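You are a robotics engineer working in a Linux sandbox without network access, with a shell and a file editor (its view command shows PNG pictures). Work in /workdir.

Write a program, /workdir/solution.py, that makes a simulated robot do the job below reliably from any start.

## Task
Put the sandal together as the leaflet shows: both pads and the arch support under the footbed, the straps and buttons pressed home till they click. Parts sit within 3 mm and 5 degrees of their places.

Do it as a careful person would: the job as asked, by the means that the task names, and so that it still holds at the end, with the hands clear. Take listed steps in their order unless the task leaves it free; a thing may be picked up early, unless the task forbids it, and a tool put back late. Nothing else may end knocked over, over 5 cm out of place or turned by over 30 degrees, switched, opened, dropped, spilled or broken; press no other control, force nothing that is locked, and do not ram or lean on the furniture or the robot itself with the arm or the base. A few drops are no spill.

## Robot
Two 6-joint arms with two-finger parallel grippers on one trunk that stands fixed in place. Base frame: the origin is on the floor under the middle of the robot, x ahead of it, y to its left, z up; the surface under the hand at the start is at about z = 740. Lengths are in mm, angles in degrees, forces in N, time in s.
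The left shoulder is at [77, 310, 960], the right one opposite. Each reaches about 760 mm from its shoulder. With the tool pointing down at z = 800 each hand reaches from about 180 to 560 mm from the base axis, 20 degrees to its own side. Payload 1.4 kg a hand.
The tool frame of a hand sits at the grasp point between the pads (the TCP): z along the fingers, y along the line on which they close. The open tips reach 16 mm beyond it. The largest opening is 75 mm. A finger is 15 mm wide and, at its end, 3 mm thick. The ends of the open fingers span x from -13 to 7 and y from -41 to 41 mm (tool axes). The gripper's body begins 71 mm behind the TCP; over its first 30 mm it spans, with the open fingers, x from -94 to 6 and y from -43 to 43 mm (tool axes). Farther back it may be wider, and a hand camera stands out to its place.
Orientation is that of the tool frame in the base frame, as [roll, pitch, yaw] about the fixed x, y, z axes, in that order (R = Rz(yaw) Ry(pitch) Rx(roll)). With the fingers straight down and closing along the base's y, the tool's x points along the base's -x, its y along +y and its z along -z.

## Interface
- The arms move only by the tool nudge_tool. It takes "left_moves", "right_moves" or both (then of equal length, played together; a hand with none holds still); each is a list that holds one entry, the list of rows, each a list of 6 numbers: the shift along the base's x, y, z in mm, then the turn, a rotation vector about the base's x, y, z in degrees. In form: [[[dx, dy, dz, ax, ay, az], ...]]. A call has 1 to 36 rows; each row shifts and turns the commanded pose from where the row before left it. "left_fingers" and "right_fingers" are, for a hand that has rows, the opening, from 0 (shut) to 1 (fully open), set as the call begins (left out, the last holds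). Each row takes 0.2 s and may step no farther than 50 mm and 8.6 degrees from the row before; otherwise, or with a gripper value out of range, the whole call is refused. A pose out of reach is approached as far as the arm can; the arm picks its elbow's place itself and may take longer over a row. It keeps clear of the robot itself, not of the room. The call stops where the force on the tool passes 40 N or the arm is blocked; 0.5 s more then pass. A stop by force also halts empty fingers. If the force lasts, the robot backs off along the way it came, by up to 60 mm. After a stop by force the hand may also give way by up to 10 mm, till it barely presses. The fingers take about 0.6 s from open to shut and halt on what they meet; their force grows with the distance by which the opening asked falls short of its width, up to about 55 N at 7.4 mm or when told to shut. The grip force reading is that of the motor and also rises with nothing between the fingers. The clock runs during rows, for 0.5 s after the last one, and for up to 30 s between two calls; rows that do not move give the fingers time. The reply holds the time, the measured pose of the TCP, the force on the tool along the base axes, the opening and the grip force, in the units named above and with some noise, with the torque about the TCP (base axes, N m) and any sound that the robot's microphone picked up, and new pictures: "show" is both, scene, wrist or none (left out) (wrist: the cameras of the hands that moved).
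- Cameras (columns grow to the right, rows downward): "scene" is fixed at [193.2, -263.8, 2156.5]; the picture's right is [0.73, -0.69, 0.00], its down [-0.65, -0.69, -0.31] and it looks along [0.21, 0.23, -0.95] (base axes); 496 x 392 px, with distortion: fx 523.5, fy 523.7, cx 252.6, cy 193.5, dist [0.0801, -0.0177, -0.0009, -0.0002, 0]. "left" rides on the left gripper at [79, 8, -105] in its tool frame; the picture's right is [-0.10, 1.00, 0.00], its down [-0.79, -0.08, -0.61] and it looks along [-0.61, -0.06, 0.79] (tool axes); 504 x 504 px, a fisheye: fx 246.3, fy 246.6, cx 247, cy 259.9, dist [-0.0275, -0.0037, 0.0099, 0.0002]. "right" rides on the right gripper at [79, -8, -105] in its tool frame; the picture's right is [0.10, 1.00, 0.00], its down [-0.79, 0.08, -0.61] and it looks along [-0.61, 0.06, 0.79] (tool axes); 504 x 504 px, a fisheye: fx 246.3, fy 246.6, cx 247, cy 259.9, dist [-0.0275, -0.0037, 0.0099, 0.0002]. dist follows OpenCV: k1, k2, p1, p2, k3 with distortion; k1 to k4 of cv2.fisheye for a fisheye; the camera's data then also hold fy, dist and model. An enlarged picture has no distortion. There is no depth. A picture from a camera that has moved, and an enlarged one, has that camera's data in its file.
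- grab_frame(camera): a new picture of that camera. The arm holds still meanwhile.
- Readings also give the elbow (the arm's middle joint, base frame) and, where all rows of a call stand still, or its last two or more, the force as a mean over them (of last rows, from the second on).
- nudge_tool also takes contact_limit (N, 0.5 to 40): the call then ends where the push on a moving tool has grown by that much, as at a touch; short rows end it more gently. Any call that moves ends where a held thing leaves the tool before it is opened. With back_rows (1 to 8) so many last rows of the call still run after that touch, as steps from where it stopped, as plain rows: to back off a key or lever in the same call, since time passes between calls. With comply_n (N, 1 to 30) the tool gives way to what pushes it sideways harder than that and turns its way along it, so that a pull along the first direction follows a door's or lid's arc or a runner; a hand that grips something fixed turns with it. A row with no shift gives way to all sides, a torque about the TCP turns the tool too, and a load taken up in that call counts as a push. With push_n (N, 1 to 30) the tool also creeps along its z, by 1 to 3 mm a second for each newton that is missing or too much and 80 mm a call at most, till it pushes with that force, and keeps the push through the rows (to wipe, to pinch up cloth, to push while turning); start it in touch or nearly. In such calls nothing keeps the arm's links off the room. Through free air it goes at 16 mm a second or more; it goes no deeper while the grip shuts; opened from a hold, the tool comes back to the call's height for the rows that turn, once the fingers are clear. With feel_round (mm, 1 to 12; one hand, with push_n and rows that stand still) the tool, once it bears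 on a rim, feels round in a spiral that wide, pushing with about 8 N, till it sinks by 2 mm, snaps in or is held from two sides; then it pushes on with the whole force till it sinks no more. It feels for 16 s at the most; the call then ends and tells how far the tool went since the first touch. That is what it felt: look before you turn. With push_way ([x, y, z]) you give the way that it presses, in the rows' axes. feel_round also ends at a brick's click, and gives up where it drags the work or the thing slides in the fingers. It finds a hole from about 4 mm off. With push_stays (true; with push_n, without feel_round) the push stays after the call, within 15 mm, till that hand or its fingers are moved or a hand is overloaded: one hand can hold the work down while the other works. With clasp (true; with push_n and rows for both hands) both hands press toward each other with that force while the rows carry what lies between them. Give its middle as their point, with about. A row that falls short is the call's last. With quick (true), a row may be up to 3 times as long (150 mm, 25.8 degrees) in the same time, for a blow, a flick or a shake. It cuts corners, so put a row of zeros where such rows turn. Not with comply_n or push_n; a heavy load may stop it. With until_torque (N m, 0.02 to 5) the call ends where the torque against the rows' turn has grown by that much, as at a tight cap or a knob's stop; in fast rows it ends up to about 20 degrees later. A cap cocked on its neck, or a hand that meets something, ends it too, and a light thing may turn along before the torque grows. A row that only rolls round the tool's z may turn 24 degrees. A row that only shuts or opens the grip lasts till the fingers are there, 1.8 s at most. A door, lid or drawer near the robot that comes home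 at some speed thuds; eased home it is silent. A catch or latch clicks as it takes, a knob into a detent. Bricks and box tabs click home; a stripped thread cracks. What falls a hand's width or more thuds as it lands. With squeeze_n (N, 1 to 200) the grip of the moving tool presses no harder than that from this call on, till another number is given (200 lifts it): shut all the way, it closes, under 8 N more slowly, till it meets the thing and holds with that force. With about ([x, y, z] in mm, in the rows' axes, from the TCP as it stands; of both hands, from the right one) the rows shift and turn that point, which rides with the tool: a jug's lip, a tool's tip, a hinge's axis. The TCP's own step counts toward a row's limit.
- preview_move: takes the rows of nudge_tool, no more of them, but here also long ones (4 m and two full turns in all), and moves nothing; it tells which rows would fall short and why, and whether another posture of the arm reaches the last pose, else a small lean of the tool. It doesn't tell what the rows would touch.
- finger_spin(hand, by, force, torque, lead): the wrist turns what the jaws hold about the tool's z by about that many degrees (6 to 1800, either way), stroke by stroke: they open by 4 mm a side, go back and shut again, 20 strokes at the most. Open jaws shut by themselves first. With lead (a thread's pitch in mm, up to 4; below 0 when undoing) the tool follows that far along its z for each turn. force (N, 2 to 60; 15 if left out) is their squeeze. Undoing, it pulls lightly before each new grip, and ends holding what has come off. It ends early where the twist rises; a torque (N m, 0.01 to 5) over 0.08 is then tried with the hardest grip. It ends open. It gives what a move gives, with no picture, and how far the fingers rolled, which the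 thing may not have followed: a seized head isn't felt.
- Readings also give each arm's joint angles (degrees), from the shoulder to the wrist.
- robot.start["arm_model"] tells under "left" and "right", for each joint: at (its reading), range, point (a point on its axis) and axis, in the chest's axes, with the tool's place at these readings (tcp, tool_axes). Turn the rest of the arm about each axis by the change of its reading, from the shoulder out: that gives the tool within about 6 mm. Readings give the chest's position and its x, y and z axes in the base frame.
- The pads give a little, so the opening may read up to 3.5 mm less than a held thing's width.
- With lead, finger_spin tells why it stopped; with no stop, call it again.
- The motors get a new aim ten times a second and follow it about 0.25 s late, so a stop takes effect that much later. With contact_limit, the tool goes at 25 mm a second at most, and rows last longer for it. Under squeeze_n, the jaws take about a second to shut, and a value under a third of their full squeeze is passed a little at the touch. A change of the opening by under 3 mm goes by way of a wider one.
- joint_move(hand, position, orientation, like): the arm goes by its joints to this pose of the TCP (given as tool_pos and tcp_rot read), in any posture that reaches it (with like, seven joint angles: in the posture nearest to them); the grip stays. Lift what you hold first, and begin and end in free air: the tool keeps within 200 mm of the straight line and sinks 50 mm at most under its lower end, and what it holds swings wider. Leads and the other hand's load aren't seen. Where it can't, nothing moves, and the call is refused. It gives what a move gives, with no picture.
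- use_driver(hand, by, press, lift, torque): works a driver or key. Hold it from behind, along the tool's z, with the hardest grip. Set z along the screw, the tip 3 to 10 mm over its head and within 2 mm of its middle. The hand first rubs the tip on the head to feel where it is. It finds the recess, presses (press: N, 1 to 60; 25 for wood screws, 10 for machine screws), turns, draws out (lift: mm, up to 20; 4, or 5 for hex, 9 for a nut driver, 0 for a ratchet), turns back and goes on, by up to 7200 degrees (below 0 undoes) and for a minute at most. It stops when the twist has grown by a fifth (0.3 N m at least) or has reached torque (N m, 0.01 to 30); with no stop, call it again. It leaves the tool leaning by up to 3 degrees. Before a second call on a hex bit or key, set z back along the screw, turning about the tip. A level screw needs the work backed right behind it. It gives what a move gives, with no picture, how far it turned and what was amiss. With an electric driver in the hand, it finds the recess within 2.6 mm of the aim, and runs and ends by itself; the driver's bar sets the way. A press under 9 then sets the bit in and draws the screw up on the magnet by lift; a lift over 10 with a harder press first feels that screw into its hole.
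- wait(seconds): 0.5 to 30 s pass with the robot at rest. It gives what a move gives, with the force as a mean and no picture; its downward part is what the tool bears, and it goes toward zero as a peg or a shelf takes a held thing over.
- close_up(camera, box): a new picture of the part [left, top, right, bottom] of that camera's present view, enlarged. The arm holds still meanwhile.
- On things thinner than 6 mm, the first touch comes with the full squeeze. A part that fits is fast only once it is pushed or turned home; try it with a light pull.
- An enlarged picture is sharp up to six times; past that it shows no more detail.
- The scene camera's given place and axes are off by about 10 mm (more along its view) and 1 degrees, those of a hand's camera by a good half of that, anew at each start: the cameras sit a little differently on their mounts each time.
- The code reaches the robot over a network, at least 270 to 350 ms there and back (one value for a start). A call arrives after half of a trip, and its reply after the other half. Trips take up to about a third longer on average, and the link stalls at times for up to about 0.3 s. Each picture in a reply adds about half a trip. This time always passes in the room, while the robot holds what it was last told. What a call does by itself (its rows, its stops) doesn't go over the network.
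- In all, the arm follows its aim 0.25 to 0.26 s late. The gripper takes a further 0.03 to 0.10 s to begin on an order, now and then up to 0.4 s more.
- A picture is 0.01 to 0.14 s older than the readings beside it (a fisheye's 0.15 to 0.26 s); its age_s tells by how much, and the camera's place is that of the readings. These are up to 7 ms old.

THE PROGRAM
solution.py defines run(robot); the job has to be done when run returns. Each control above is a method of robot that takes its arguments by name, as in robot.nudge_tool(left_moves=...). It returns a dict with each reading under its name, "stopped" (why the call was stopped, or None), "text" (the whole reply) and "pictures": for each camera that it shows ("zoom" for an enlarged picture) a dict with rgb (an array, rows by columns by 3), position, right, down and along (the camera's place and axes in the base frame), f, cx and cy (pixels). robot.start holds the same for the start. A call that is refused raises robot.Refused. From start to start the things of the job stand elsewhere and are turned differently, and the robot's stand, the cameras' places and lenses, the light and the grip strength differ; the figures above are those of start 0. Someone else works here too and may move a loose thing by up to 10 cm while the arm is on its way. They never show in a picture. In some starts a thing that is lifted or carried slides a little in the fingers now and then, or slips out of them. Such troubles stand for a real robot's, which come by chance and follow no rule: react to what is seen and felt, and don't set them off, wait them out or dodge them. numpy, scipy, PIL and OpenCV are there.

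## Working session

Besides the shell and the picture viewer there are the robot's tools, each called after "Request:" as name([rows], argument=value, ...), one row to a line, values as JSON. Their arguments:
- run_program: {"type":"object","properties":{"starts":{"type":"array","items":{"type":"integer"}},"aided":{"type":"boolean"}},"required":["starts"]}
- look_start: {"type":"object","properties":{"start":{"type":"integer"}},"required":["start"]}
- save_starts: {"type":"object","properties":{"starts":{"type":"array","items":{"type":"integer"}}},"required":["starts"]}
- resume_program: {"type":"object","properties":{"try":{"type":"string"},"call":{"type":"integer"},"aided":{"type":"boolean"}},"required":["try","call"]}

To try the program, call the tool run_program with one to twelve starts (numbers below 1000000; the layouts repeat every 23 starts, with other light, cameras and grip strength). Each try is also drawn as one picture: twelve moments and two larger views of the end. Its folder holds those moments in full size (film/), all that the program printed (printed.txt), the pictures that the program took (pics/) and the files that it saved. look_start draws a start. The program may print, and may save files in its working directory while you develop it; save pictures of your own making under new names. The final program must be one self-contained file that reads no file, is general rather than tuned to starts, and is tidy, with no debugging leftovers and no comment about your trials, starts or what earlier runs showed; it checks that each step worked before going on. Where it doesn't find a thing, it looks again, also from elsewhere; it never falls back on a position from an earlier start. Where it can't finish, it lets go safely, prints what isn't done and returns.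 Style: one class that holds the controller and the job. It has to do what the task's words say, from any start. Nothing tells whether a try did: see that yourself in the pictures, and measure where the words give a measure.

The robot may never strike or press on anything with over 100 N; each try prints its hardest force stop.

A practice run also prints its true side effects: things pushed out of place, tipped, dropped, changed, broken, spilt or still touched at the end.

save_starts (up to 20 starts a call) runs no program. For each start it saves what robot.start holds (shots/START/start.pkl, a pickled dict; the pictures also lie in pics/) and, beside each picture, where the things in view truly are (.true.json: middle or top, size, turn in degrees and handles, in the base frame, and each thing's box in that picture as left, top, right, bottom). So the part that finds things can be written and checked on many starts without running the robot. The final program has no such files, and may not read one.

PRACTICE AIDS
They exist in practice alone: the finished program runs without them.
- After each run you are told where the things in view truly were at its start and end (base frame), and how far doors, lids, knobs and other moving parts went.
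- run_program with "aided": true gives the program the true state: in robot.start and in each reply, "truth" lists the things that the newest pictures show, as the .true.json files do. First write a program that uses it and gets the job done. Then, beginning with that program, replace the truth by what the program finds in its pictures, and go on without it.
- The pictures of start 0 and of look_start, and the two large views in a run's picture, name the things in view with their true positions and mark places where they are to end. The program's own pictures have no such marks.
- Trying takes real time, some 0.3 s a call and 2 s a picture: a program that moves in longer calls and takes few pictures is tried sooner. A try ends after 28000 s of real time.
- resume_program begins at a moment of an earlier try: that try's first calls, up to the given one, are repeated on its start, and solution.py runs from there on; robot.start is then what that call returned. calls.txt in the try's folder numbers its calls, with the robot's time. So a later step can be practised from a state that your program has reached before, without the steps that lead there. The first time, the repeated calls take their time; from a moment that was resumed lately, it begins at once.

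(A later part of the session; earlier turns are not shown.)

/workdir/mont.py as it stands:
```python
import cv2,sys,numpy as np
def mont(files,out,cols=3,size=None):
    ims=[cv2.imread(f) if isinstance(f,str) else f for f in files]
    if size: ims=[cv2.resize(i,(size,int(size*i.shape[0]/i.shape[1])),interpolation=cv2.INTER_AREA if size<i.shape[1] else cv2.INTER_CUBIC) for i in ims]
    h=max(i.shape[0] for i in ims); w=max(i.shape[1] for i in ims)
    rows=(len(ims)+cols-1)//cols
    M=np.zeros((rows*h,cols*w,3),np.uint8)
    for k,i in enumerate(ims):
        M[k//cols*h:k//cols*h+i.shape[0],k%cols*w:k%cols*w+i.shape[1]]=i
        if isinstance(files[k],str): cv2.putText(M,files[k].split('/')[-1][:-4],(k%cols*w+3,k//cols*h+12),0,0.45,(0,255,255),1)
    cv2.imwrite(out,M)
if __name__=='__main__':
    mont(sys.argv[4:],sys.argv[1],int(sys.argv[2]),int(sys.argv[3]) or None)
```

View /workdir/pics/a.png

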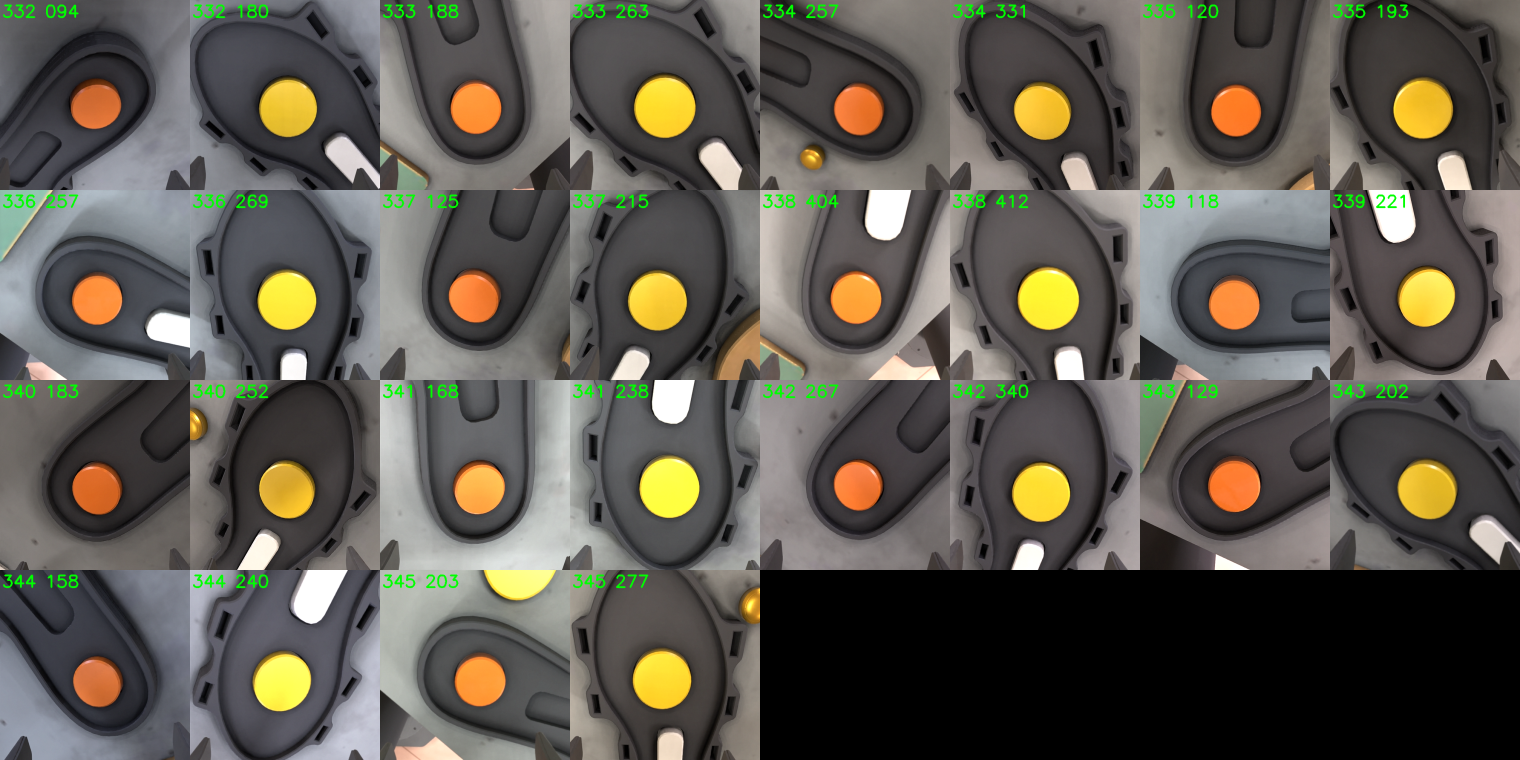

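Request:
run_program(starts=[346,347,348,349,350,351,352,353,354])

```text
start 346: the program ran to its end; ended at 928 s after 427 calls; force stops 0; side effects: none; picture: runs/038_start346/film.png
truly, at the start (base frame, mm): sandal outsole middle [542.0, -188.0, 749.0], turned -102.0 degrees; heel pad middle [270.0, -112.0, 747.0], turned -152.0 degrees; ball pad middle [319.0, 10.0, 756.0], turned -40.0 degrees; arch support middle [404.0, -99.0, 747.0], turned 15.0 degrees; footbed middle [368.0, 226.0, 758.0], turned -5.0 degrees; instep strap middle [442.0, -660.0, 757.0], turned 118.0 degrees; middle strap middle [367.0, -549.0, 785.0], turned -2.0 degrees; toe strap middle [293.0, -242.0, 766.0], turned 137.0 degrees; strap button middle [262.0, -544.0, 755.0], turned 29.0 degrees; strap button middle [221.0, -572.0, 746.0], turned -179.0 degrees; footbed board middle [444.0, 126.0, 744.0], turned -84.0 degrees; strap board middle [395.0, -517.0, 750.0], turned -88.0 degrees
truly, at the end (base frame, mm): sandal outsole middle [478.0, -225.0, 749.0], turned -105.0 degrees; heel pad middle [501.0, -139.0, 753.0], turned 104.0 degrees; footbed middle [478.0, -225.0, 761.0], turned -105.0 degrees; instep strap middle [472.0, -219.0, 792.0], turned 75.0 degrees; middle strap middle [467.0, -264.0, 785.0], turned 75.0 degrees; toe strap middle [459.0, -307.0, 776.0], turned 75.0 degrees; strap button middle [472.0, -219.0, 836.0], turned -36.0 degrees; strap button middle [467.0, -264.0, 822.0], turned -136.0 degrees; strap board middle [395.0, -517.0, 750.0], turned -88.0 degrees; footbed board middle [444.0, 126.0, 744.0], turned -84.0 degrees
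The sandal is put together.

start 347: the program ran to its end; ended at 976 s after 414 calls; force stops 0; side effects: none; picture: runs/038_start347/film.png
truly, at the start (base frame, mm): sandal outsole middle [596.0, -181.0, 749.0], turned 89.0 degrees; heel pad middle [328.0, 105.0, 747.0], turned -107.0 degrees; ball pad middle [418.0, -162.0, 747.0], turned 119.0 degrees; arch support middle [486.0, 276.0, 753.0], turned 92.0 degrees; footbed middle [530.0, 96.0, 758.0], turned 162.0 degrees; instep strap middle [344.0, -347.0, 783.0], turned -101.0 degrees; middle strap middle [331.0, -243.0, 776.0], turned -8.0 degrees; toe strap middle [683.0, -422.0, 766.0], turned 136.0 degrees; strap button middle [400.0, -241.0, 746.0], turned 159.0 degrees; strap button middle [521.0, -355.0, 746.0], turned 3.0 degrees; footbed board middle [529.0, 118.0, 744.0], turned -87.0 degrees; strap board middle [497.0, -535.0, 750.0], turned -93.0 degrees
truly, at the end (base frame, mm): sandal outsole middle [525.0, -170.0, 749.0], turned -58.0 degrees; ball pad middle [556.0, -219.0, 753.0], turned -30.0 degrees; arch support middle [510.0, -161.0, 753.0], turned -58.0 degrees; footbed middle [526.0, -170.0, 761.0], turned -58.0 degrees; instep strap middle [517.0, -171.0, 792.0], turned -59.0 degrees; middle strap middle [546.0, -205.0, 785.0], turned -58.0 degrees; toe strap middle [571.0, -241.0, 776.0], turned 122.0 degrees; strap button middle [546.0, -205.0, 822.0], turned -8.0 degrees; strap button middle [517.0, -171.0, 836.0], turned -135.0 degrees; strap board middle [497.0, -535.0, 750.0], turned -93.0 degrees; footbed board middle [529.0, 118.0, 744.0], turned -87.0 degrees
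The sandal is put together.

start 348: the program ran to its end; ended at 883 s after 389 calls; force stops 0; side effects: none; picture: runs/038_start348/film.png
truly, at the start (base frame, mm): sandal outsole middle [468.0, -36.0, 749.0], turned -175.0 degrees; heel pad middle [273.0, 120.0, 747.0], turned -140.0 degrees; ball pad middle [611.0, 107.0, 747.0], turned -146.0 degrees; arch support middle [375.0, 74.0, 756.0], turned -24.0 degrees; footbed middle [368.0, 449.0, 749.0], turned -50.0 degrees; instep strap middle [423.0, -382.0, 792.0], turned 76.0 degrees; middle strap middle [446.0, -203.0, 776.0], turned -95.0 degrees; toe strap middle [577.0, -379.0, 771.0], turned -123.0 degrees; strap button middle [315.0, -305.0, 755.0], turned 99.0 degrees; strap button middle [438.0, -455.0, 755.0], turned 124.0 degrees; footbed board middle [438.0, 208.0, 744.0], turned -90.0 degrees; strap board middle [436.0, -410.0, 750.0], turned -88.0 degrees
truly, at the end (base frame, mm): sandal outsole middle [380.0, -37.0, 749.0], turned -30.0 degrees; footbed middle [381.0, -38.0, 761.0], turned -30.0 degrees; instep strap middle [373.0, -42.0, 792.0], turned 150.0 degrees; middle strap middle [414.0, -58.0, 785.0], turned -30.0 degrees; toe strap middle [454.0, -78.0, 776.0], turned -30.0 degrees; strap button middle [414.0, -58.0, 822.0], turned 73.0 degrees; strap button middle [373.0, -42.0, 836.0], turned 93.0 degrees; footbed board middle [438.0, 208.0, 744.0], turned -90.0 degrees; strap board middle [436.0, -410.0, 750.0], turned -88.0 degrees
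The sandal is put together.

start 349: the program ran to its end; ended at 934 s after 413 calls; force stops 0; side effects: none; picture: runs/038_start349/film.png
truly, at the start (base frame, mm): sandal outsole middle [463.0, -162.0, 749.0], turned -12.0 degrees; heel pad middle [429.0, 2.0, 747.0], turned 74.0 degrees; ball pad middle [390.0, 355.0, 754.0], turned 42.0 degrees; arch support middle [318.0, 111.0, 756.0], turned 96.0 degrees; footbed middle [499.0, 234.0, 758.0], turned -86.0 degrees; instep strap middle [258.0, -226.0, 783.0], turned -147.0 degrees; middle strap middle [310.0, -381.0, 760.0], turned -30.0 degrees; toe strap middle [523.0, -492.0, 771.0], turned -17.0 degrees; strap button middle [291.0, -544.0, 755.0], turned 178.0 degrees; strap button middle [424.0, -487.0, 755.0], turned -58.0 degrees; strap board middle [388.0, -412.0, 750.0], turned -90.0 degrees; footbed board middle [388.0, 208.0, 744.0], turned -90.0 degrees; sandal leaflet middle [726.0, -81.0, 873.0], turned -92.0 degrees
truly, at the end (base frame, mm): sandal outsole middle [328.0, -58.0, 749.0], turned 121.0 degrees; footbed middle [327.0, -57.0, 761.0], turned 121.0 degrees; instep strap middle [337.0, -57.0, 792.0], turned -59.0 degrees; middle strap middle [308.0, -23.0, 785.0], turned -59.0 degrees; toe strap middle [283.0, 13.0, 776.0], turned -60.0 degrees; strap button middle [337.0, -57.0, 836.0], turned -67.0 degrees; strap button middle [308.0, -23.0, 822.0], turned 63.0 degrees; strap board middle [388.0, -412.0, 750.0], turned -90.0 degrees; footbed board middle [388.0, 208.0, 744.0], turned -90.0 degrees
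The sandal is put together.

start 350: the program ran to its end; ended at 837 s after 370 calls; force stops 0; side effects: none; picture: runs/038_start350/film.png
truly, at the start (base frame, mm): sandal outsole middle [398.0, -45.0, 749.0], turned -32.0 degrees; heel pad middle [646.0, -94.0, 747.0], turned 1.0 degrees; ball pad middle [253.0, 158.0, 747.0], turned 99.0 degrees; arch support middle [365.0, 240.0, 756.0], turned -12.0 degrees; footbed middle [547.0, 228.0, 758.0], turned -136.0 degrees; instep strap middle [615.0, -265.0, 783.0], turned 21.0 degrees; middle strap middle [368.0, -490.0, 785.0], turned 114.0 degrees; toe strap middle [393.0, -271.0, 771.0], turned -32.0 degrees; strap button middle [393.0, -564.0, 746.0], turned 2.0 degrees; strap button middle [374.0, -405.0, 755.0], turned 175.0 degrees; footbed board middle [453.0, 258.0, 744.0], turned -92.0 degrees; strap board middle [438.0, -412.0, 750.0], turned -90.0 degrees
truly, at the end (base frame, mm): sandal outsole middle [379.0, -35.0, 749.0], turned -135.0 degrees; footbed middle [380.0, -35.0, 761.0], turned -135.0 degrees; instep strap middle [377.0, -27.0, 792.0], turned 45.0 degrees; middle strap middle [351.0, -62.0, 785.0], turned -135.0 degrees; toe strap middle [322.0, -96.0, 776.0], turned 45.0 degrees; strap button middle [377.0, -27.0, 836.0], turned -140.0 degrees; strap button middle [351.0, -62.0, 822.0], turned 154.0 degrees; footbed board middle [453.0, 258.0, 744.0], turned -92.0 degrees; strap board middle [438.0, -412.0, 750.0], turned -90.0 degrees
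The sandal is put together.

start 351: the program ran to its end; ended at 888 s after 395 calls; force stops 0; side effects: none; picture: runs/038_start351/film.png
truly, at the start (base frame, mm): sandal outsole middle [451.0, 14.0, 749.0], turned 2.0 degrees; heel pad middle [464.0, 212.0, 754.0], turned -36.0 degrees; ball pad middle [374.0, 242.0, 756.0], turned -12.0 degrees; arch support middle [544.0, 234.0, 747.0], turned -101.0 degrees; footbed middle [503.0, 426.0, 758.0], turned -179.0 degrees; instep strap middle [600.0, -453.0, 751.0], turned 90.0 degrees; middle strap middle [518.0, -143.0, 780.0], turned -74.0 degrees; toe strap middle [387.0, -408.0, 771.0], turned 98.0 degrees; strap button middle [260.0, -248.0, 755.0], turned 180.0 degrees; strap button middle [327.0, -103.0, 746.0], turned -134.0 degrees; footbed board middle [388.0, 358.0, 744.0], turned -90.0 degrees; strap board middle [388.0, -262.0, 750.0], turned -90.0 degrees
truly, at the end (base frame, mm): sandal outsole middle [356.0, 65.0, 749.0], turned 150.0 degrees; footbed middle [356.0, 65.0, 761.0], turned 150.0 degrees; instep strap middle [364.0, 69.0, 792.0], turned 150.0 degrees; middle strap middle [322.0, 85.0, 785.0], turned -30.0 degrees; toe strap middle [282.0, 104.0, 776.0], turned 150.0 degrees; strap button middle [322.0, 85.0, 822.0], turned -95.0 degrees; strap button middle [364.0, 69.0, 836.0], turned -59.0 degrees; strap board middle [388.0, -262.0, 750.0], turned -90.0 degrees; footbed board middle [388.0, 358.0, 744.0], turned -90.0 degrees
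The sandal is put together.

start 352: the program ran to its end; ended at 929 s after 391 calls; force stops 0; side effects: none; picture: runs/038_start352/film.png
truly, at the start (base frame, mm): sandal outsole middle [561.0, -154.0, 749.0], turned 94.0 degrees; heel pad middle [332.0, 355.0, 747.0], turned -49.0 degrees; ball pad middle [438.0, 377.0, 747.0], turned -169.0 degrees; arch support middle [371.0, 250.0, 756.0], turned 93.0 degrees; footbed middle [474.0, 144.0, 758.0], turned -82.0 degrees; instep strap middle [357.0, -394.0, 792.0], turned 128.0 degrees; middle strap middle [402.0, -223.0, 751.0], turned -78.0 degrees; toe strap middle [388.0, -593.0, 771.0], turned -38.0 degrees; strap button middle [566.0, -503.0, 755.0], turned 155.0 degrees; strap button middle [575.0, -599.0, 755.0], turned 49.0 degrees; footbed board middle [438.0, 158.0, 744.0], turned -90.0 degrees; strap board middle [438.0, -466.0, 750.0], turned -89.0 degrees
truly, at the end (base frame, mm): sandal outsole middle [435.0, -74.0, 749.0], turned 1.0 degrees; footbed middle [436.0, -73.0, 761.0], turned 1.0 degrees; instep strap middle [431.0, -82.0, 792.0], turned -179.0 degrees; middle strap middle [475.0, -74.0, 785.0], turned -179.0 degrees; toe strap middle [519.0, -70.0, 776.0], turned -179.0 degrees; strap button middle [475.0, -74.0, 822.0], turned -160.0 degrees; strap button middle [431.0, -82.0, 836.0], turned 47.0 degrees; footbed board middle [438.0, 158.0, 744.0], turned -90.0 degrees; strap board middle [438.0, -466.0, 750.0], turned -89.0 degrees
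The sandal is put together.

start 353: the program ran to its end; ended at 872 s after 386 calls; force stops 0; side effects: none; picture: runs/038_start353/film.png
truly, at the start (base frame, mm): sandal outsole middle [440.0, -38.0, 749.0], turned -90.0 degrees; heel pad middle [290.0, -91.0, 747.0], turned -92.0 degrees; ball pad middle [308.0, 345.0, 756.0], turned -51.0 degrees; arch support middle [292.0, 49.0, 747.0], turned -135.0 degrees; footbed middle [531.0, 295.0, 758.0], turned 148.0 degrees; instep strap middle [569.0, -241.0, 783.0], turned -180.0 degrees; middle strap middle [299.0, -237.0, 785.0], turned 85.0 degrees; toe strap middle [398.0, -349.0, 775.0], turned -132.0 degrees; strap button middle [227.0, -369.0, 746.0], turned 50.0 degrees; strap button middle [516.0, -357.0, 755.0], turned -112.0 degrees; strap board middle [388.0, -362.0, 750.0], turned -90.0 degrees; footbed board middle [399.0, 281.0, 744.0], turned -98.0 degrees; sandal leaflet middle [699.0, -160.0, 873.0], turned -90.0 degrees
truly, at the end (base frame, mm): sandal outsole middle [429.0, 1.0, 749.0], turned -134.0 degrees; footbed middle [429.0, 1.0, 761.0], turned -134.0 degrees; instep strap middle [427.0, 9.0, 792.0], turned -135.0 degrees; middle strap middle [401.0, -27.0, 785.0], turned -134.0 degrees; toe strap middle [372.0, -61.0, 776.0], turned 46.0 degrees; strap button middle [401.0, -27.0, 822.0], turned 0.0 degrees; strap button middle [427.0, 9.0, 836.0], turned 158.0 degrees; strap board middle [388.0, -362.0, 750.0], turned -90.0 degrees; footbed board middle [399.0, 281.0, 744.0], turned -98.0 degrees
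The sandal is put together.

start 354: the program ran to its end; ended at 968 s after 426 calls; force stops 0; side effects: none; picture: runs/038_start354/film.png
truly, at the start (base frame, mm): sandal outsole middle [482.0, -126.0, 749.0], turned 91.0 degrees; heel pad middle [334.0, 4.0, 747.0], turned -15.0 degrees; ball pad middle [448.0, 449.0, 747.0], turned 84.0 degrees; arch support middle [487.0, 59.0, 754.0], turned -127.0 degrees; footbed middle [635.0, 177.0, 757.0], turned -106.0 degrees; instep strap middle [683.0, -321.0, 783.0], turned -144.0 degrees; middle strap middle [526.0, -545.0, 780.0], turned 140.0 degrees; toe strap middle [652.0, -163.0, 766.0], turned 50.0 degrees; strap button middle [557.0, -461.0, 755.0], turned 57.0 degrees; strap button middle [434.0, -402.0, 755.0], turned 155.0 degrees; strap board middle [507.0, -415.0, 750.0], turned -91.0 degrees; footbed board middle [488.0, 208.0, 744.0], turned -90.0 degrees
truly, at the end (base frame, mm): sandal outsole middle [482.0, -126.0, 749.0], turned 91.0 degrees; footbed middle [481.0, -126.0, 761.0], turned 90.0 degrees; instep strap middle [489.0, -130.0, 792.0], turned -89.0 degrees; middle strap middle [482.0, -86.0, 785.0], turned -89.0 degrees; toe strap middle [479.0, -43.0, 776.0], turned 91.0 degrees; strap button middle [489.0, -130.0, 836.0], turned -75.0 degrees; strap button middle [482.0, -86.0, 822.0], turned -6.0 degrees; footbed board middle [488.0, 208.0, 744.0], turned -90.0 degrees; strap board middle [507.0, -415.0, 750.0], turned -91.0 degrees
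The sandal is put together.
```

```bash
cd /workdir && cmp solution.py dev/built_036.py && echo same && wc -l solution.py && python -c "import ast;t=ast.parse(open('solution.py').read());print([n.name for n in t.body if isinstance(n,(ast.ClassDef,))]);print([n.name for n in t.body if isinstance(n,(ast.FunctionDef,))])" && grep -n -i -E "open\(|truth|imwrite|pickle|np\.load|np\.save" solution.py; cat dev/t_pads.py; echo ------; cat dev/t_fin.py; ls
```

```text
same
2020 solution.py
['SandalJob']
['unit', 'norm', 'shift', 'turn', 'about', 'inv', 'apply', 'moved', 'gap', 'frame', 'raised', 'angle', 'heading', 'swing', 'down', 'project', 'rays', 'camera_pose', 'sample', 'loft', 'joined', 'solid', 'placed', 'triangles', 'prism', 'circle', 'oblong', 'smooth', 'skin', 'hidden', 'contour', 'find_edges', 'make_view', 'grips', 'between', 'squared', 'ways_to_grip', 'hooks', 'make_part', 'make_outsole', 'make_pad', 'make_arch', 'make_footbed', 'make_strap', 'make_button', 'make_steps', 'make_board', 'make_leaflet', 'chain', 'joints_at', 'strain', 'deflection', 'true_tool', 'finger_rings', 'finger_shape', 'box', 'ball', 'hand_pieces', 'hand_points', 'arm_balls', 'edge_rows', 'robust_step', 'fit', 'best_of', 'jogged', 'likeness', 'plan_view', 'explain', 'centring', 'levelled', 'flipped', 'righted', 'fit_closely', 'fit_large', 'fit_nearby', 'surroundings', 'nearest', 'postures', 'slanted', 'uppermost', 'guesses', 'cells', 'area', 'distance_to', 'on_map', 'swell', 'clearance', 'crowding', 'elbow_room', 'run']
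# last enlarged picture with the heel pad / the ball pad in its middle, for each run
import sys,glob,os,cv2,numpy as np
sys.path.insert(0,'/workdir')
from mont import mont
ims=[]
for d in sorted(sum((glob.glob('/workdir/runs/'+g) for g in sys.argv[1:]),[])):
    last={}
    for f in sorted(glob.glob(d+'/pics/*zoom*.png'),key=lambda f:int(os.path.basename(f).split('_')[0])):
        a=cv2.imread(f); s=cv2.resize(a,(100,100),interpolation=cv2.INTER_AREA).astype(float)+3; r=np.hypot(*(np.indices((100,100))-np.reshape([56,49.5],(2,1,1))))
        c=np.median(s[r<11],0); ring=s[(r>20)&(r<26)]; sat=np.median(np.log(ring.max(1)/ring.min(1))); rg,gb=np.log(c[2]/c[1]),np.log(c[1]/c[0])
        if np.median(ring)<85 and sat<0.3 and np.log(s[r<9][:,1]).std()<0.06:
            if rg>0.45 and gb>0.5: last['heel']=f
            elif 0.03<rg<0.36 and gb>0.75: last['ball']=f
    for k in 'heel','ball':
        a=np.clip(cv2.imread(last[k])*1.4,0,255).astype('uint8') if k in last else np.zeros((504,504,3),'uint8'); cv2.putText(a,d[-3:]+' '+os.path.basename(last.get(k,'none')).split('_')[0],(5,45),0,1.5,(0,255,0),3); ims.append(a)
mont(ims,'/workdir/pics/a.png',8,190)
------
import numpy as np
# outsole, footbed, instep, middle, toe (x,y,yaw), buttons instep, middle
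def check(n,o,f,i,m,t,bi,bm):
    a=np.radians(o[2]); R=np.array([[np.cos(a),np.sin(a)],[-np.sin(a),np.cos(a)]]); L=lambda p:R@(np.array(p[:2])-o[:2])
    due=[(0,0),(-4.3,-7.6),(39.6,-1),(83.5,1.8)]
    print(n,'mm',[round(float(np.linalg.norm(L(p)-d)),1) for p,d in zip((f,i,m,t),due)],'deg',[(p[2]-o[2]+90)%180-90 for p in (f,i,m,t)],'buttons',[round(float(np.linalg.norm(np.subtract(b,p[:2]))),1) for b,p in((bi,i),(bm,m))])
__pycache__
dev
mont.py
o1.txt
o2.txt
pics
runs
shots
solution.py
src
start0
tab.py
tab2.py
```

```bash
cd /workdir && python dev/t_pads.py '038_*' && ls -la pics/a.png
```

```text
-rw-r--r-- 1 agent agent 900703 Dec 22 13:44 pics/a.png
```

View /workdir/pics/a.png

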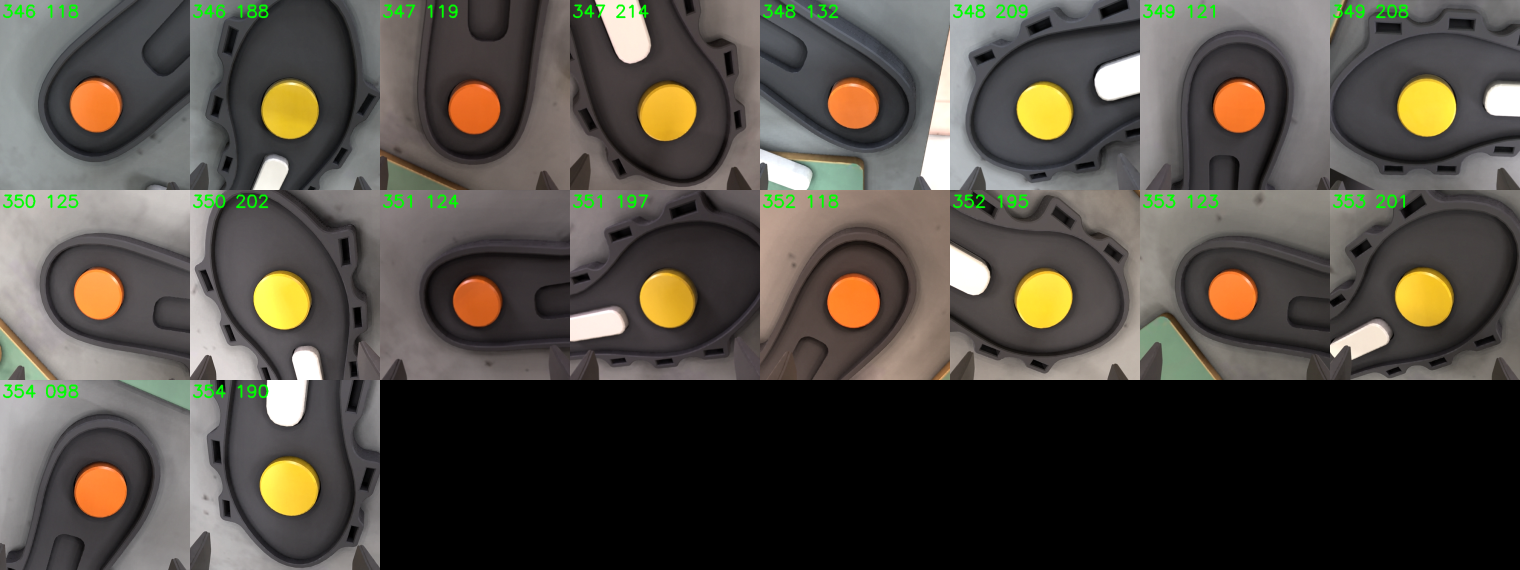

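```bash
cd /workdir && ls runs | tail -30; d=$(ls -d runs/038_* | head -1); echo $d; ls $d; cat $d/printed.txt
```

```text
034_start325
034_start326
034_start327
035_start328
035_start329
035_start330
035_start331
036_start332
036_start333
036_start334
036_start335
036_start336
036_start337
037_start338
037_start339
037_start340
037_start341
037_start342
037_start343
037_start344
037_start345
038_start346
038_start347
038_start348
038_start349
038_start350
038_start351
038_start352
038_start353
038_start354
runs/038_start346
calls.txt
film
film.png
pics
printed.txt
solution.py
The sandal is put together.
```

```bash
cd /workdir && ls runs/038_start346/film; ls runs/038_start346/pics | tail -6; tail -3 runs/038_start346/calls.txt | cut -c1-400; for d in runs/038_*; do echo $d $(cat $d/printed.txt) $(cmp $d/solution.py solution.py && echo same); done
```

```text
00_0s.png
01_31s.png
02_79s.png
03_124s.png
04_161s.png
05_208s.png
06_308s.png
07_391s.png
08_487s.png
09_604s.png
10_833s.png
11_928s.png
467_zoom.json
467_zoom.png
469_zoom.json
469_zoom.png
471_zoom.json
471_zoom.png
425 921.2 s nudge_tool
426 923.1 s nudge_tool
427 927.8 s nudge_tool
runs/038_start346 The sandal is put together. same
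runs/038_start347 The sandal is put together. same
runs/038_start348 The sandal is put together. same
runs/038_start349 The sandal is put together. same
runs/038_start350 The sandal is put together. same
runs/038_start351 The sandal is put together. same
runs/038_start352 The sandal is put together. same
runs/038_start353 The sandal is put together. same
runs/038_start354 The sandal is put together. same
```

View /workdir/runs/038_start354/film.png

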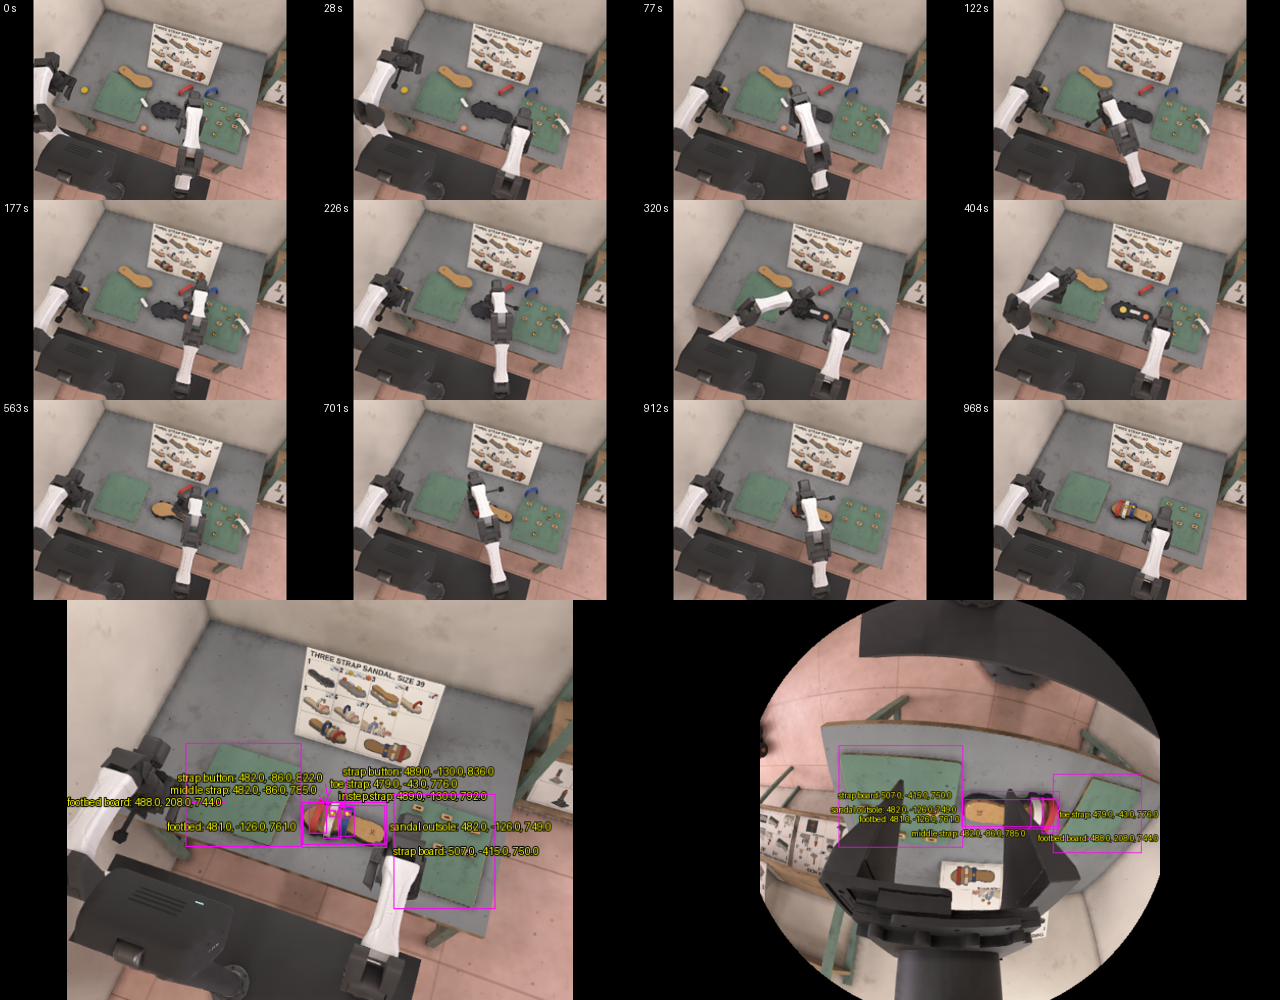

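Request:
run_program(starts=[355,356,357,358,359,360,361,362,363,364])

```text
start 355: the program ran to its end; ended at 1089 s after 476 calls; force stops 0; side effects: none; picture: runs/039_start355/film.png
truly, at the start (base frame, mm): sandal outsole middle [386.0, -260.0, 749.0], turned -42.0 degrees; heel pad middle [433.0, -66.0, 756.0], turned -162.0 degrees; ball pad middle [424.0, 55.0, 756.0], turned 10.0 degrees; arch support middle [563.0, -237.0, 747.0], turned -171.0 degrees; footbed middle [627.0, -49.0, 758.0], turned 95.0 degrees; instep strap middle [114.0, -503.0, 792.0], turned -136.0 degrees; middle strap middle [291.0, -80.0, 776.0], turned 126.0 degrees; toe strap middle [326.0, -550.0, 751.0], turned -29.0 degrees; strap button middle [284.0, -361.0, 746.0], turned 39.0 degrees; strap button middle [187.0, -192.0, 746.0], turned -41.0 degrees; sandal leaflet middle [579.0, -489.0, 873.0], turned -134.0 degrees; strap board middle [116.0, -427.0, 750.0], turned -132.0 degrees
truly, at the end (base frame, mm): sandal outsole middle [386.0, -260.0, 749.0], turned -42.0 degrees; heel pad middle [319.0, -201.0, 753.0], turned 154.0 degrees; ball pad middle [429.0, -299.0, 753.0], turned -32.0 degrees; arch support middle [368.0, -255.0, 753.0], turned 139.0 degrees; footbed middle [385.0, -260.0, 761.0], turned -42.0 degrees; instep strap middle [378.0, -263.0, 792.0], turned -42.0 degrees; middle strap middle [415.0, -287.0, 785.0], turned 139.0 degrees; toe strap middle [450.0, -314.0, 776.0], turned -41.0 degrees; strap button middle [415.0, -287.0, 822.0], turned -23.0 degrees; strap button middle [378.0, -263.0, 836.0], turned -85.0 degrees; strap board middle [116.0, -427.0, 750.0], turned -132.0 degrees; sandal leaflet middle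 [579.0, -489.0, 873.0], turned -134.0 degrees
The sandal is put together.

start 356: the program ran to its end; ended at 1026 s after 443 calls; force stops 0; side effects: none; picture: runs/039_start356/film.png
truly, at the start (base frame, mm): sandal outsole middle [484.0, -206.0, 749.0], turned 71.0 degrees; heel pad middle [447.0, 54.0, 756.0], turned 55.0 degrees; ball pad middle [376.0, 162.0, 756.0], turned -130.0 degrees; arch support middle [644.0, -98.0, 747.0], turned 143.0 degrees; footbed middle [550.0, 226.0, 758.0], turned -66.0 degrees; instep strap middle [524.0, -653.0, 792.0], turned -93.0 degrees; middle strap middle [355.0, -270.0, 776.0], turned -177.0 degrees; toe strap middle [634.0, -534.0, 771.0], turned -149.0 degrees; strap button middle [601.0, -630.0, 755.0], turned 5.0 degrees; strap button middle [360.0, -527.0, 755.0], turned 14.0 degrees; strap board middle [494.0, -515.0, 750.0], turned -94.0 degrees; footbed board middle [506.0, 115.0, 744.0], turned -93.0 degrees
truly, at the end (base frame, mm): sandal outsole middle [450.0, -134.0, 749.0], turned -30.0 degrees; footbed middle [451.0, -134.0, 761.0], turned -30.0 degrees; instep strap middle [442.0, -139.0, 792.0], turned -30.0 degrees; middle strap middle [484.0, -155.0, 785.0], turned 150.0 degrees; toe strap middle [523.0, -175.0, 776.0], turned -30.0 degrees; strap button middle [442.0, -139.0, 836.0], turned -24.0 degrees; strap button middle [484.0, -155.0, 822.0], turned 12.0 degrees; footbed board middle [506.0, 115.0, 744.0], turned -93.0 degrees; strap board middle [494.0, -515.0, 750.0], turned -94.0 degrees
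Setback: the outsole is not where it was seen.
The sandal is put together.

start 357: the program ran to its end; ended at 1021 s after 453 calls; force stops 0; side effects: none; picture: runs/039_start357/film.png
truly, at the start (base frame, mm): sandal outsole middle [630.0, -1.0, 749.0], turned 92.0 degrees; heel pad middle [406.0, -9.0, 747.0], turned -123.0 degrees; ball pad middle [400.0, 385.0, 756.0], turned 113.0 degrees; arch support middle [360.0, 462.0, 755.0], turned 109.0 degrees; footbed middle [534.0, 347.0, 758.0], turned 100.0 degrees; instep strap middle [449.0, -465.0, 783.0], turned -94.0 degrees; middle strap middle [457.0, -379.0, 785.0], turned 80.0 degrees; toe strap middle [439.0, -260.0, 775.0], turned -168.0 degrees; strap button middle [531.0, 79.0, 746.0], turned -78.0 degrees; strap button middle [520.0, -324.0, 755.0], turned -16.0 degrees; footbed board middle [517.0, 355.0, 744.0], turned -75.0 degrees; strap board middle [483.0, -314.0, 750.0], turned -91.0 degrees
truly, at the end (base frame, mm): sandal outsole middle [429.0, -10.0, 749.0], turned -59.0 degrees; footbed middle [429.0, -9.0, 761.0], turned -59.0 degrees; instep strap middle [421.0, -10.0, 792.0], turned -59.0 degrees; middle strap middle [449.0, -44.0, 785.0], turned 121.0 degrees; toe strap middle [474.0, -80.0, 776.0], turned 121.0 degrees; strap button middle [421.0, -10.0, 836.0], turned -46.0 degrees; strap button middle [449.0, -44.0, 822.0], turned -126.0 degrees; strap board middle [483.0, -314.0, 750.0], turned -91.0 degrees; footbed board middle [517.0, 355.0, 744.0], turned -75.0 degrees
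The sandal is put together.

start 358: the program ran to its end; ended at 1027 s after 484 calls; force stops 0; side effects: none; picture: runs/039_start358/film.png
truly, at the start (base frame, mm): sandal outsole middle [432.0, -29.0, 749.0], turned 19.0 degrees; heel pad middle [376.0, 407.0, 756.0], turned -59.0 degrees; ball pad middle [252.0, 162.0, 756.0], turned 72.0 degrees; arch support middle [284.0, 356.0, 756.0], turned -60.0 degrees; footbed middle [480.0, 207.0, 758.0], turned -151.0 degrees; instep strap middle [562.0, -254.0, 787.0], turned -93.0 degrees; middle strap middle [401.0, -293.0, 785.0], turned -26.0 degrees; toe strap middle [457.0, -478.0, 766.0], turned 101.0 degrees; strap button middle [524.0, -197.0, 755.0], turned -95.0 degrees; strap button middle [362.0, -428.0, 755.0], turned 148.0 degrees; footbed board middle [363.0, 292.0, 744.0], turned -87.0 degrees; strap board middle [398.0, -325.0, 750.0], turned -86.0 degrees; sandal leaflet middle [743.0, -26.0, 873.0], turned -93.0 degrees
truly, at the end (base frame, mm): sandal outsole middle [345.0, -64.0, 749.0], turned -136.0 degrees; footbed middle [344.0, -64.0, 761.0], turned -136.0 degrees; instep strap middle [342.0, -56.0, 792.0], turned -136.0 degrees; middle strap middle [315.0, -91.0, 785.0], turned 44.0 degrees; toe strap middle [285.0, -123.0, 776.0], turned 44.0 degrees; strap button middle [315.0, -91.0, 822.0], turned -77.0 degrees; strap button middle [342.0, -56.0, 836.0], turned 70.0 degrees; footbed board middle [363.0, 292.0, 744.0], turned -87.0 degrees; strap board middle [398.0, -325.0, 750.0], turned -86.0 degrees
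Setback: the toe strap does not go into its place.
The sandal is put together.

start 359: the program ran to its end; ended at 1008 s after 444 calls; force stops 0; side effects: none; picture: runs/039_start359/film.png
truly, at the start (base frame, mm): sandal outsole middle [475.0, -84.0, 749.0], turned 168.0 degrees; heel pad middle [431.0, 46.0, 747.0], turned 176.0 degrees; ball pad middle [376.0, 133.0, 756.0], turned 127.0 degrees; arch support middle [409.0, 333.0, 756.0], turned -120.0 degrees; footbed middle [596.0, 116.0, 758.0], turned -13.0 degrees; instep strap middle [323.0, -497.0, 783.0], turned 174.0 degrees; middle strap middle [659.0, -133.0, 776.0], turned 4.0 degrees; toe strap middle [407.0, -287.0, 771.0], turned 20.0 degrees; strap button middle [399.0, -564.0, 746.0], turned 60.0 degrees; strap button middle [448.0, -416.0, 755.0], turned 117.0 degrees; strap board middle [504.0, -398.0, 750.0], turned -88.0 degrees; footbed board middle [486.0, 212.0, 744.0], turned -91.0 degrees
truly, at the end (base frame, mm): sandal outsole middle [417.0, -66.0, 749.0], turned -61.0 degrees; footbed middle [417.0, -66.0, 761.0], turned -61.0 degrees; instep strap middle [408.0, -66.0, 792.0], turned -61.0 degrees; middle strap middle [435.0, -101.0, 785.0], turned -61.0 degrees; toe strap middle [459.0, -138.0, 776.0], turned -61.0 degrees; strap button middle [408.0, -66.0, 836.0], turned 100.0 degrees; strap button middle [435.0, -101.0, 822.0], turned 52.0 degrees; footbed board middle [486.0, 212.0, 744.0], turned -91.0 degrees; strap board middle [504.0, -398.0, 750.0], turned -88.0 degrees
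The sandal is put together.

start 360: the program ran to its end; ended at 831 s after 371 calls; force stops 0; side effects: none; picture: runs/039_start360/film.png
truly, at the start (base frame, mm): sandal outsole middle [554.0, -29.0, 749.0], turned -98.0 degrees; heel pad middle [552.0, 375.0, 756.0], turned 15.0 degrees; ball pad middle [575.0, 202.0, 756.0], turned 76.0 degrees; arch support middle [552.0, 266.0, 756.0], turned -161.0 degrees; footbed middle [386.0, -51.0, 749.0], turned -94.0 degrees; instep strap middle [293.0, -232.0, 787.0], turned -89.0 degrees; middle strap middle [408.0, -253.0, 785.0], turned 77.0 degrees; toe strap middle [343.0, -380.0, 775.0], turned 86.0 degrees; strap button middle [497.0, -398.0, 755.0], turned -124.0 degrees; strap button middle [589.0, -370.0, 746.0], turned 71.0 degrees; strap board middle [425.0, -349.0, 750.0], turned -89.0 degrees; footbed board middle [458.0, 308.0, 744.0], turned -96.0 degrees
truly, at the end (base frame, mm): sandal outsole middle [496.0, -60.0, 749.0], turned -90.0 degrees; heel pad middle [497.0, 29.0, 753.0], turned 121.0 degrees; ball pad middle [496.0, -117.0, 753.0], turned 91.0 degrees; arch support middle [488.0, -43.0, 753.0], turned 90.0 degrees; footbed middle [495.0, -60.0, 761.0], turned -90.0 degrees; instep strap middle [489.0, -55.0, 792.0], turned -90.0 degrees; middle strap middle [495.0, -99.0, 785.0], turned 90.0 degrees; toe strap middle [498.0, -143.0, 776.0], turned 90.0 degrees; strap button middle [489.0, -55.0, 836.0], turned -4.0 degrees; strap button middle [495.0, -99.0, 822.0], turned -107.0 degrees; strap board middle [425.0, -349.0, 750.0], turned -89.0 degrees; footbed board middle [458.0, 308.0, 744.0], turned -96.0 degrees
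The sandal is put together.

start 361: the program ran to its end; ended at 1347 s after 579 calls; force stops 0; side effects: none; picture: runs/039_start361/film.png
truly, at the start (base frame, mm): sandal outsole middle [672.0, -147.0, 749.0], turned -81.0 degrees; heel pad middle [373.0, 65.0, 747.0], turned -83.0 degrees; ball pad middle [406.0, -89.0, 747.0], turned 0.0 degrees; arch support middle [487.0, 0.0, 747.0], turned 176.0 degrees; footbed middle [584.0, 241.0, 758.0], turned -60.0 degrees; instep strap middle [457.0, -600.0, 783.0], turned 88.0 degrees; middle strap middle [552.0, -481.0, 785.0], turned 103.0 degrees; toe strap middle [503.0, -191.0, 766.0], turned 41.0 degrees; strap button middle [518.0, -418.0, 755.0], turned -9.0 degrees; strap button middle [433.0, -461.0, 755.0], turned -19.0 degrees; footbed board middle [538.0, 158.0, 744.0], turned -90.0 degrees; strap board middle [543.0, -456.0, 750.0], turned -94.0 degrees
truly, at the end (base frame, mm): sandal outsole middle [454.0, -111.0, 749.0], turned -60.0 degrees; footbed middle [454.0, -110.0, 761.0], turned -61.0 degrees; instep strap middle [446.0, -111.0, 792.0], turned 119.0 degrees; middle strap middle [473.0, -146.0, 785.0], turned 120.0 degrees; toe strap middle [497.0, -183.0, 776.0], turned 119.0 degrees; strap button middle [473.0, -146.0, 822.0], turned 9.0 degrees; strap button middle [446.0, -111.0, 836.0], turned -83.0 degrees; footbed board middle [538.0, 158.0, 744.0], turned -90.0 degrees; strap board middle [543.0, -456.0, 750.0], turned -94.0 degrees
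Setback: no hand can take the footbed to its place.
Setback: the footbed has slipped out of the left hand.
The sandal is put together.

start 362: the program ran to its end; ended at 861 s after 395 calls; force stops 0; side effects: none; picture: runs/039_start362/film.png
truly, at the start (base frame, mm): sandal outsole middle [551.0, -47.0, 749.0], turned 40.0 degrees; heel pad middle [437.0, 356.0, 756.0], turned -11.0 degrees; ball pad middle [367.0, 330.0, 756.0], turned 42.0 degrees; arch support middle [622.0, 150.0, 753.0], turned 49.0 degrees; footbed middle [531.0, 258.0, 758.0], turned -92.0 degrees; instep strap middle [434.0, -475.0, 792.0], turned 89.0 degrees; middle strap middle [654.0, -264.0, 780.0], turned -139.0 degrees; toe strap middle [509.0, -295.0, 775.0], turned -45.0 degrees; strap button middle [329.0, -407.0, 746.0], turned -87.0 degrees; strap button middle [326.0, -142.0, 746.0], turned -48.0 degrees; strap board middle [515.0, -357.0, 750.0], turned -80.0 degrees; footbed board middle [477.0, 262.0, 744.0], turned -94.0 degrees
truly, at the end (base frame, mm): sandal outsole middle [436.0, -36.0, 749.0], turned -45.0 degrees; footbed middle [437.0, -36.0, 761.0], turned -45.0 degrees; instep strap middle [428.0, -38.0, 792.0], turned 135.0 degrees; middle strap middle [464.0, -64.0, 785.0], turned -45.0 degrees; toe strap middle [497.0, -93.0, 776.0], turned -45.0 degrees; strap button middle [428.0, -38.0, 836.0], turned -130.0 degrees; strap button middle [464.0, -64.0, 822.0], turned -155.0 degrees; footbed board middle [477.0, 262.0, 744.0], turned -94.0 degrees; strap board middle [515.0, -357.0, 750.0], turned -80.0 degrees
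The sandal is put together.

start 363: the program ran to its end; ended at 1226 s after 533 calls; force stops 0; side effects: none; picture: runs/039_start363/film.png
truly, at the start (base frame, mm): sandal outsole middle [585.0, 0.0, 749.0], turned -89.0 degrees; heel pad middle [386.0, 519.0, 747.0], turned -80.0 degrees; ball pad middle [409.0, 162.0, 756.0], turned -22.0 degrees; arch support middle [502.0, 414.0, 756.0], turned -29.0 degrees; footbed middle [620.0, 291.0, 758.0], turned 86.0 degrees; instep strap middle [635.0, -292.0, 758.0], turned 175.0 degrees; middle strap middle [477.0, -180.0, 780.0], turned 164.0 degrees; toe strap middle [439.0, -450.0, 771.0], turned -108.0 degrees; strap button middle [417.0, -69.0, 746.0], turned 2.0 degrees; strap button middle [340.0, -242.0, 751.0], turned 69.0 degrees; strap board middle [482.0, -309.0, 750.0], turned -95.0 degrees; footbed board middle [482.0, 297.0, 744.0], turned -89.0 degrees
truly, at the end (base frame, mm): sandal outsole middle [451.0, 31.0, 749.0], turned -166.0 degrees; footbed middle [450.0, 30.0, 761.0], turned -166.0 degrees; instep strap middle [453.0, 39.0, 792.0], turned 14.0 degrees; middle strap middle [412.0, 22.0, 785.0], turned -166.0 degrees; toe strap middle [370.0, 8.0, 776.0], turned 15.0 degrees; strap button middle [453.0, 39.0, 836.0], turned 12.0 degrees; strap button middle [412.0, 22.0, 822.0], turned -44.0 degrees; footbed board middle [475.0, 299.0, 744.0], turned -88.0 degrees; strap board middle [482.0, -309.0, 750.0], turned -95.0 degrees
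The sandal is put together.

start 364: the program ran to its end; ended at 922 s after 407 calls; force stops 0; side effects: none; picture: runs/039_start364/film.png
truly, at the start (base frame, mm): sandal outsole middle [542.0, -245.0, 749.0], turned -98.0 degrees; heel pad middle [375.0, -101.0, 747.0], turned -42.0 degrees; ball pad middle [381.0, 175.0, 756.0], turned -75.0 degrees; arch support middle [336.0, 20.0, 756.0], turned -4.0 degrees; footbed middle [527.0, 74.0, 758.0], turned 62.0 degrees; instep strap middle [272.0, -410.0, 783.0], turned -178.0 degrees; middle strap middle [411.0, -449.0, 780.0], turned -156.0 degrees; toe strap middle [389.0, -227.0, 766.0], turned -59.0 degrees; strap button middle [280.0, -542.0, 746.0], turned 7.0 degrees; strap button middle [324.0, -687.0, 755.0], turned 145.0 degrees; footbed board middle [458.0, 113.0, 744.0], turned -100.0 degrees; strap board middle [451.0, -589.0, 750.0], turned -91.0 degrees
truly, at the end (base frame, mm): sandal outsole middle [502.0, -207.0, 749.0], turned 106.0 degrees; heel pad middle [525.0, -292.0, 753.0], turned -130.0 degrees; ball pad middle [486.0, -151.0, 753.0], turned 165.0 degrees; arch support middle [514.0, -220.0, 753.0], turned -74.0 degrees; footbed middle [502.0, -207.0, 761.0], turned 105.0 degrees; instep strap middle [510.0, -209.0, 792.0], turned -74.0 degrees; middle strap middle [492.0, -168.0, 785.0], turned -74.0 degrees; toe strap middle [477.0, -127.0, 776.0], turned -74.0 degrees; strap button middle [492.0, -168.0, 822.0], turned -162.0 degrees; strap button middle [510.0, -209.0, 836.0], turned 22.0 degrees; footbed board middle [458.0, 113.0, 744.0], turned -100.0 degrees; strap board middle [451.0, -589.0, 750.0], turned -91.0 degrees
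The sandal is put together.
```

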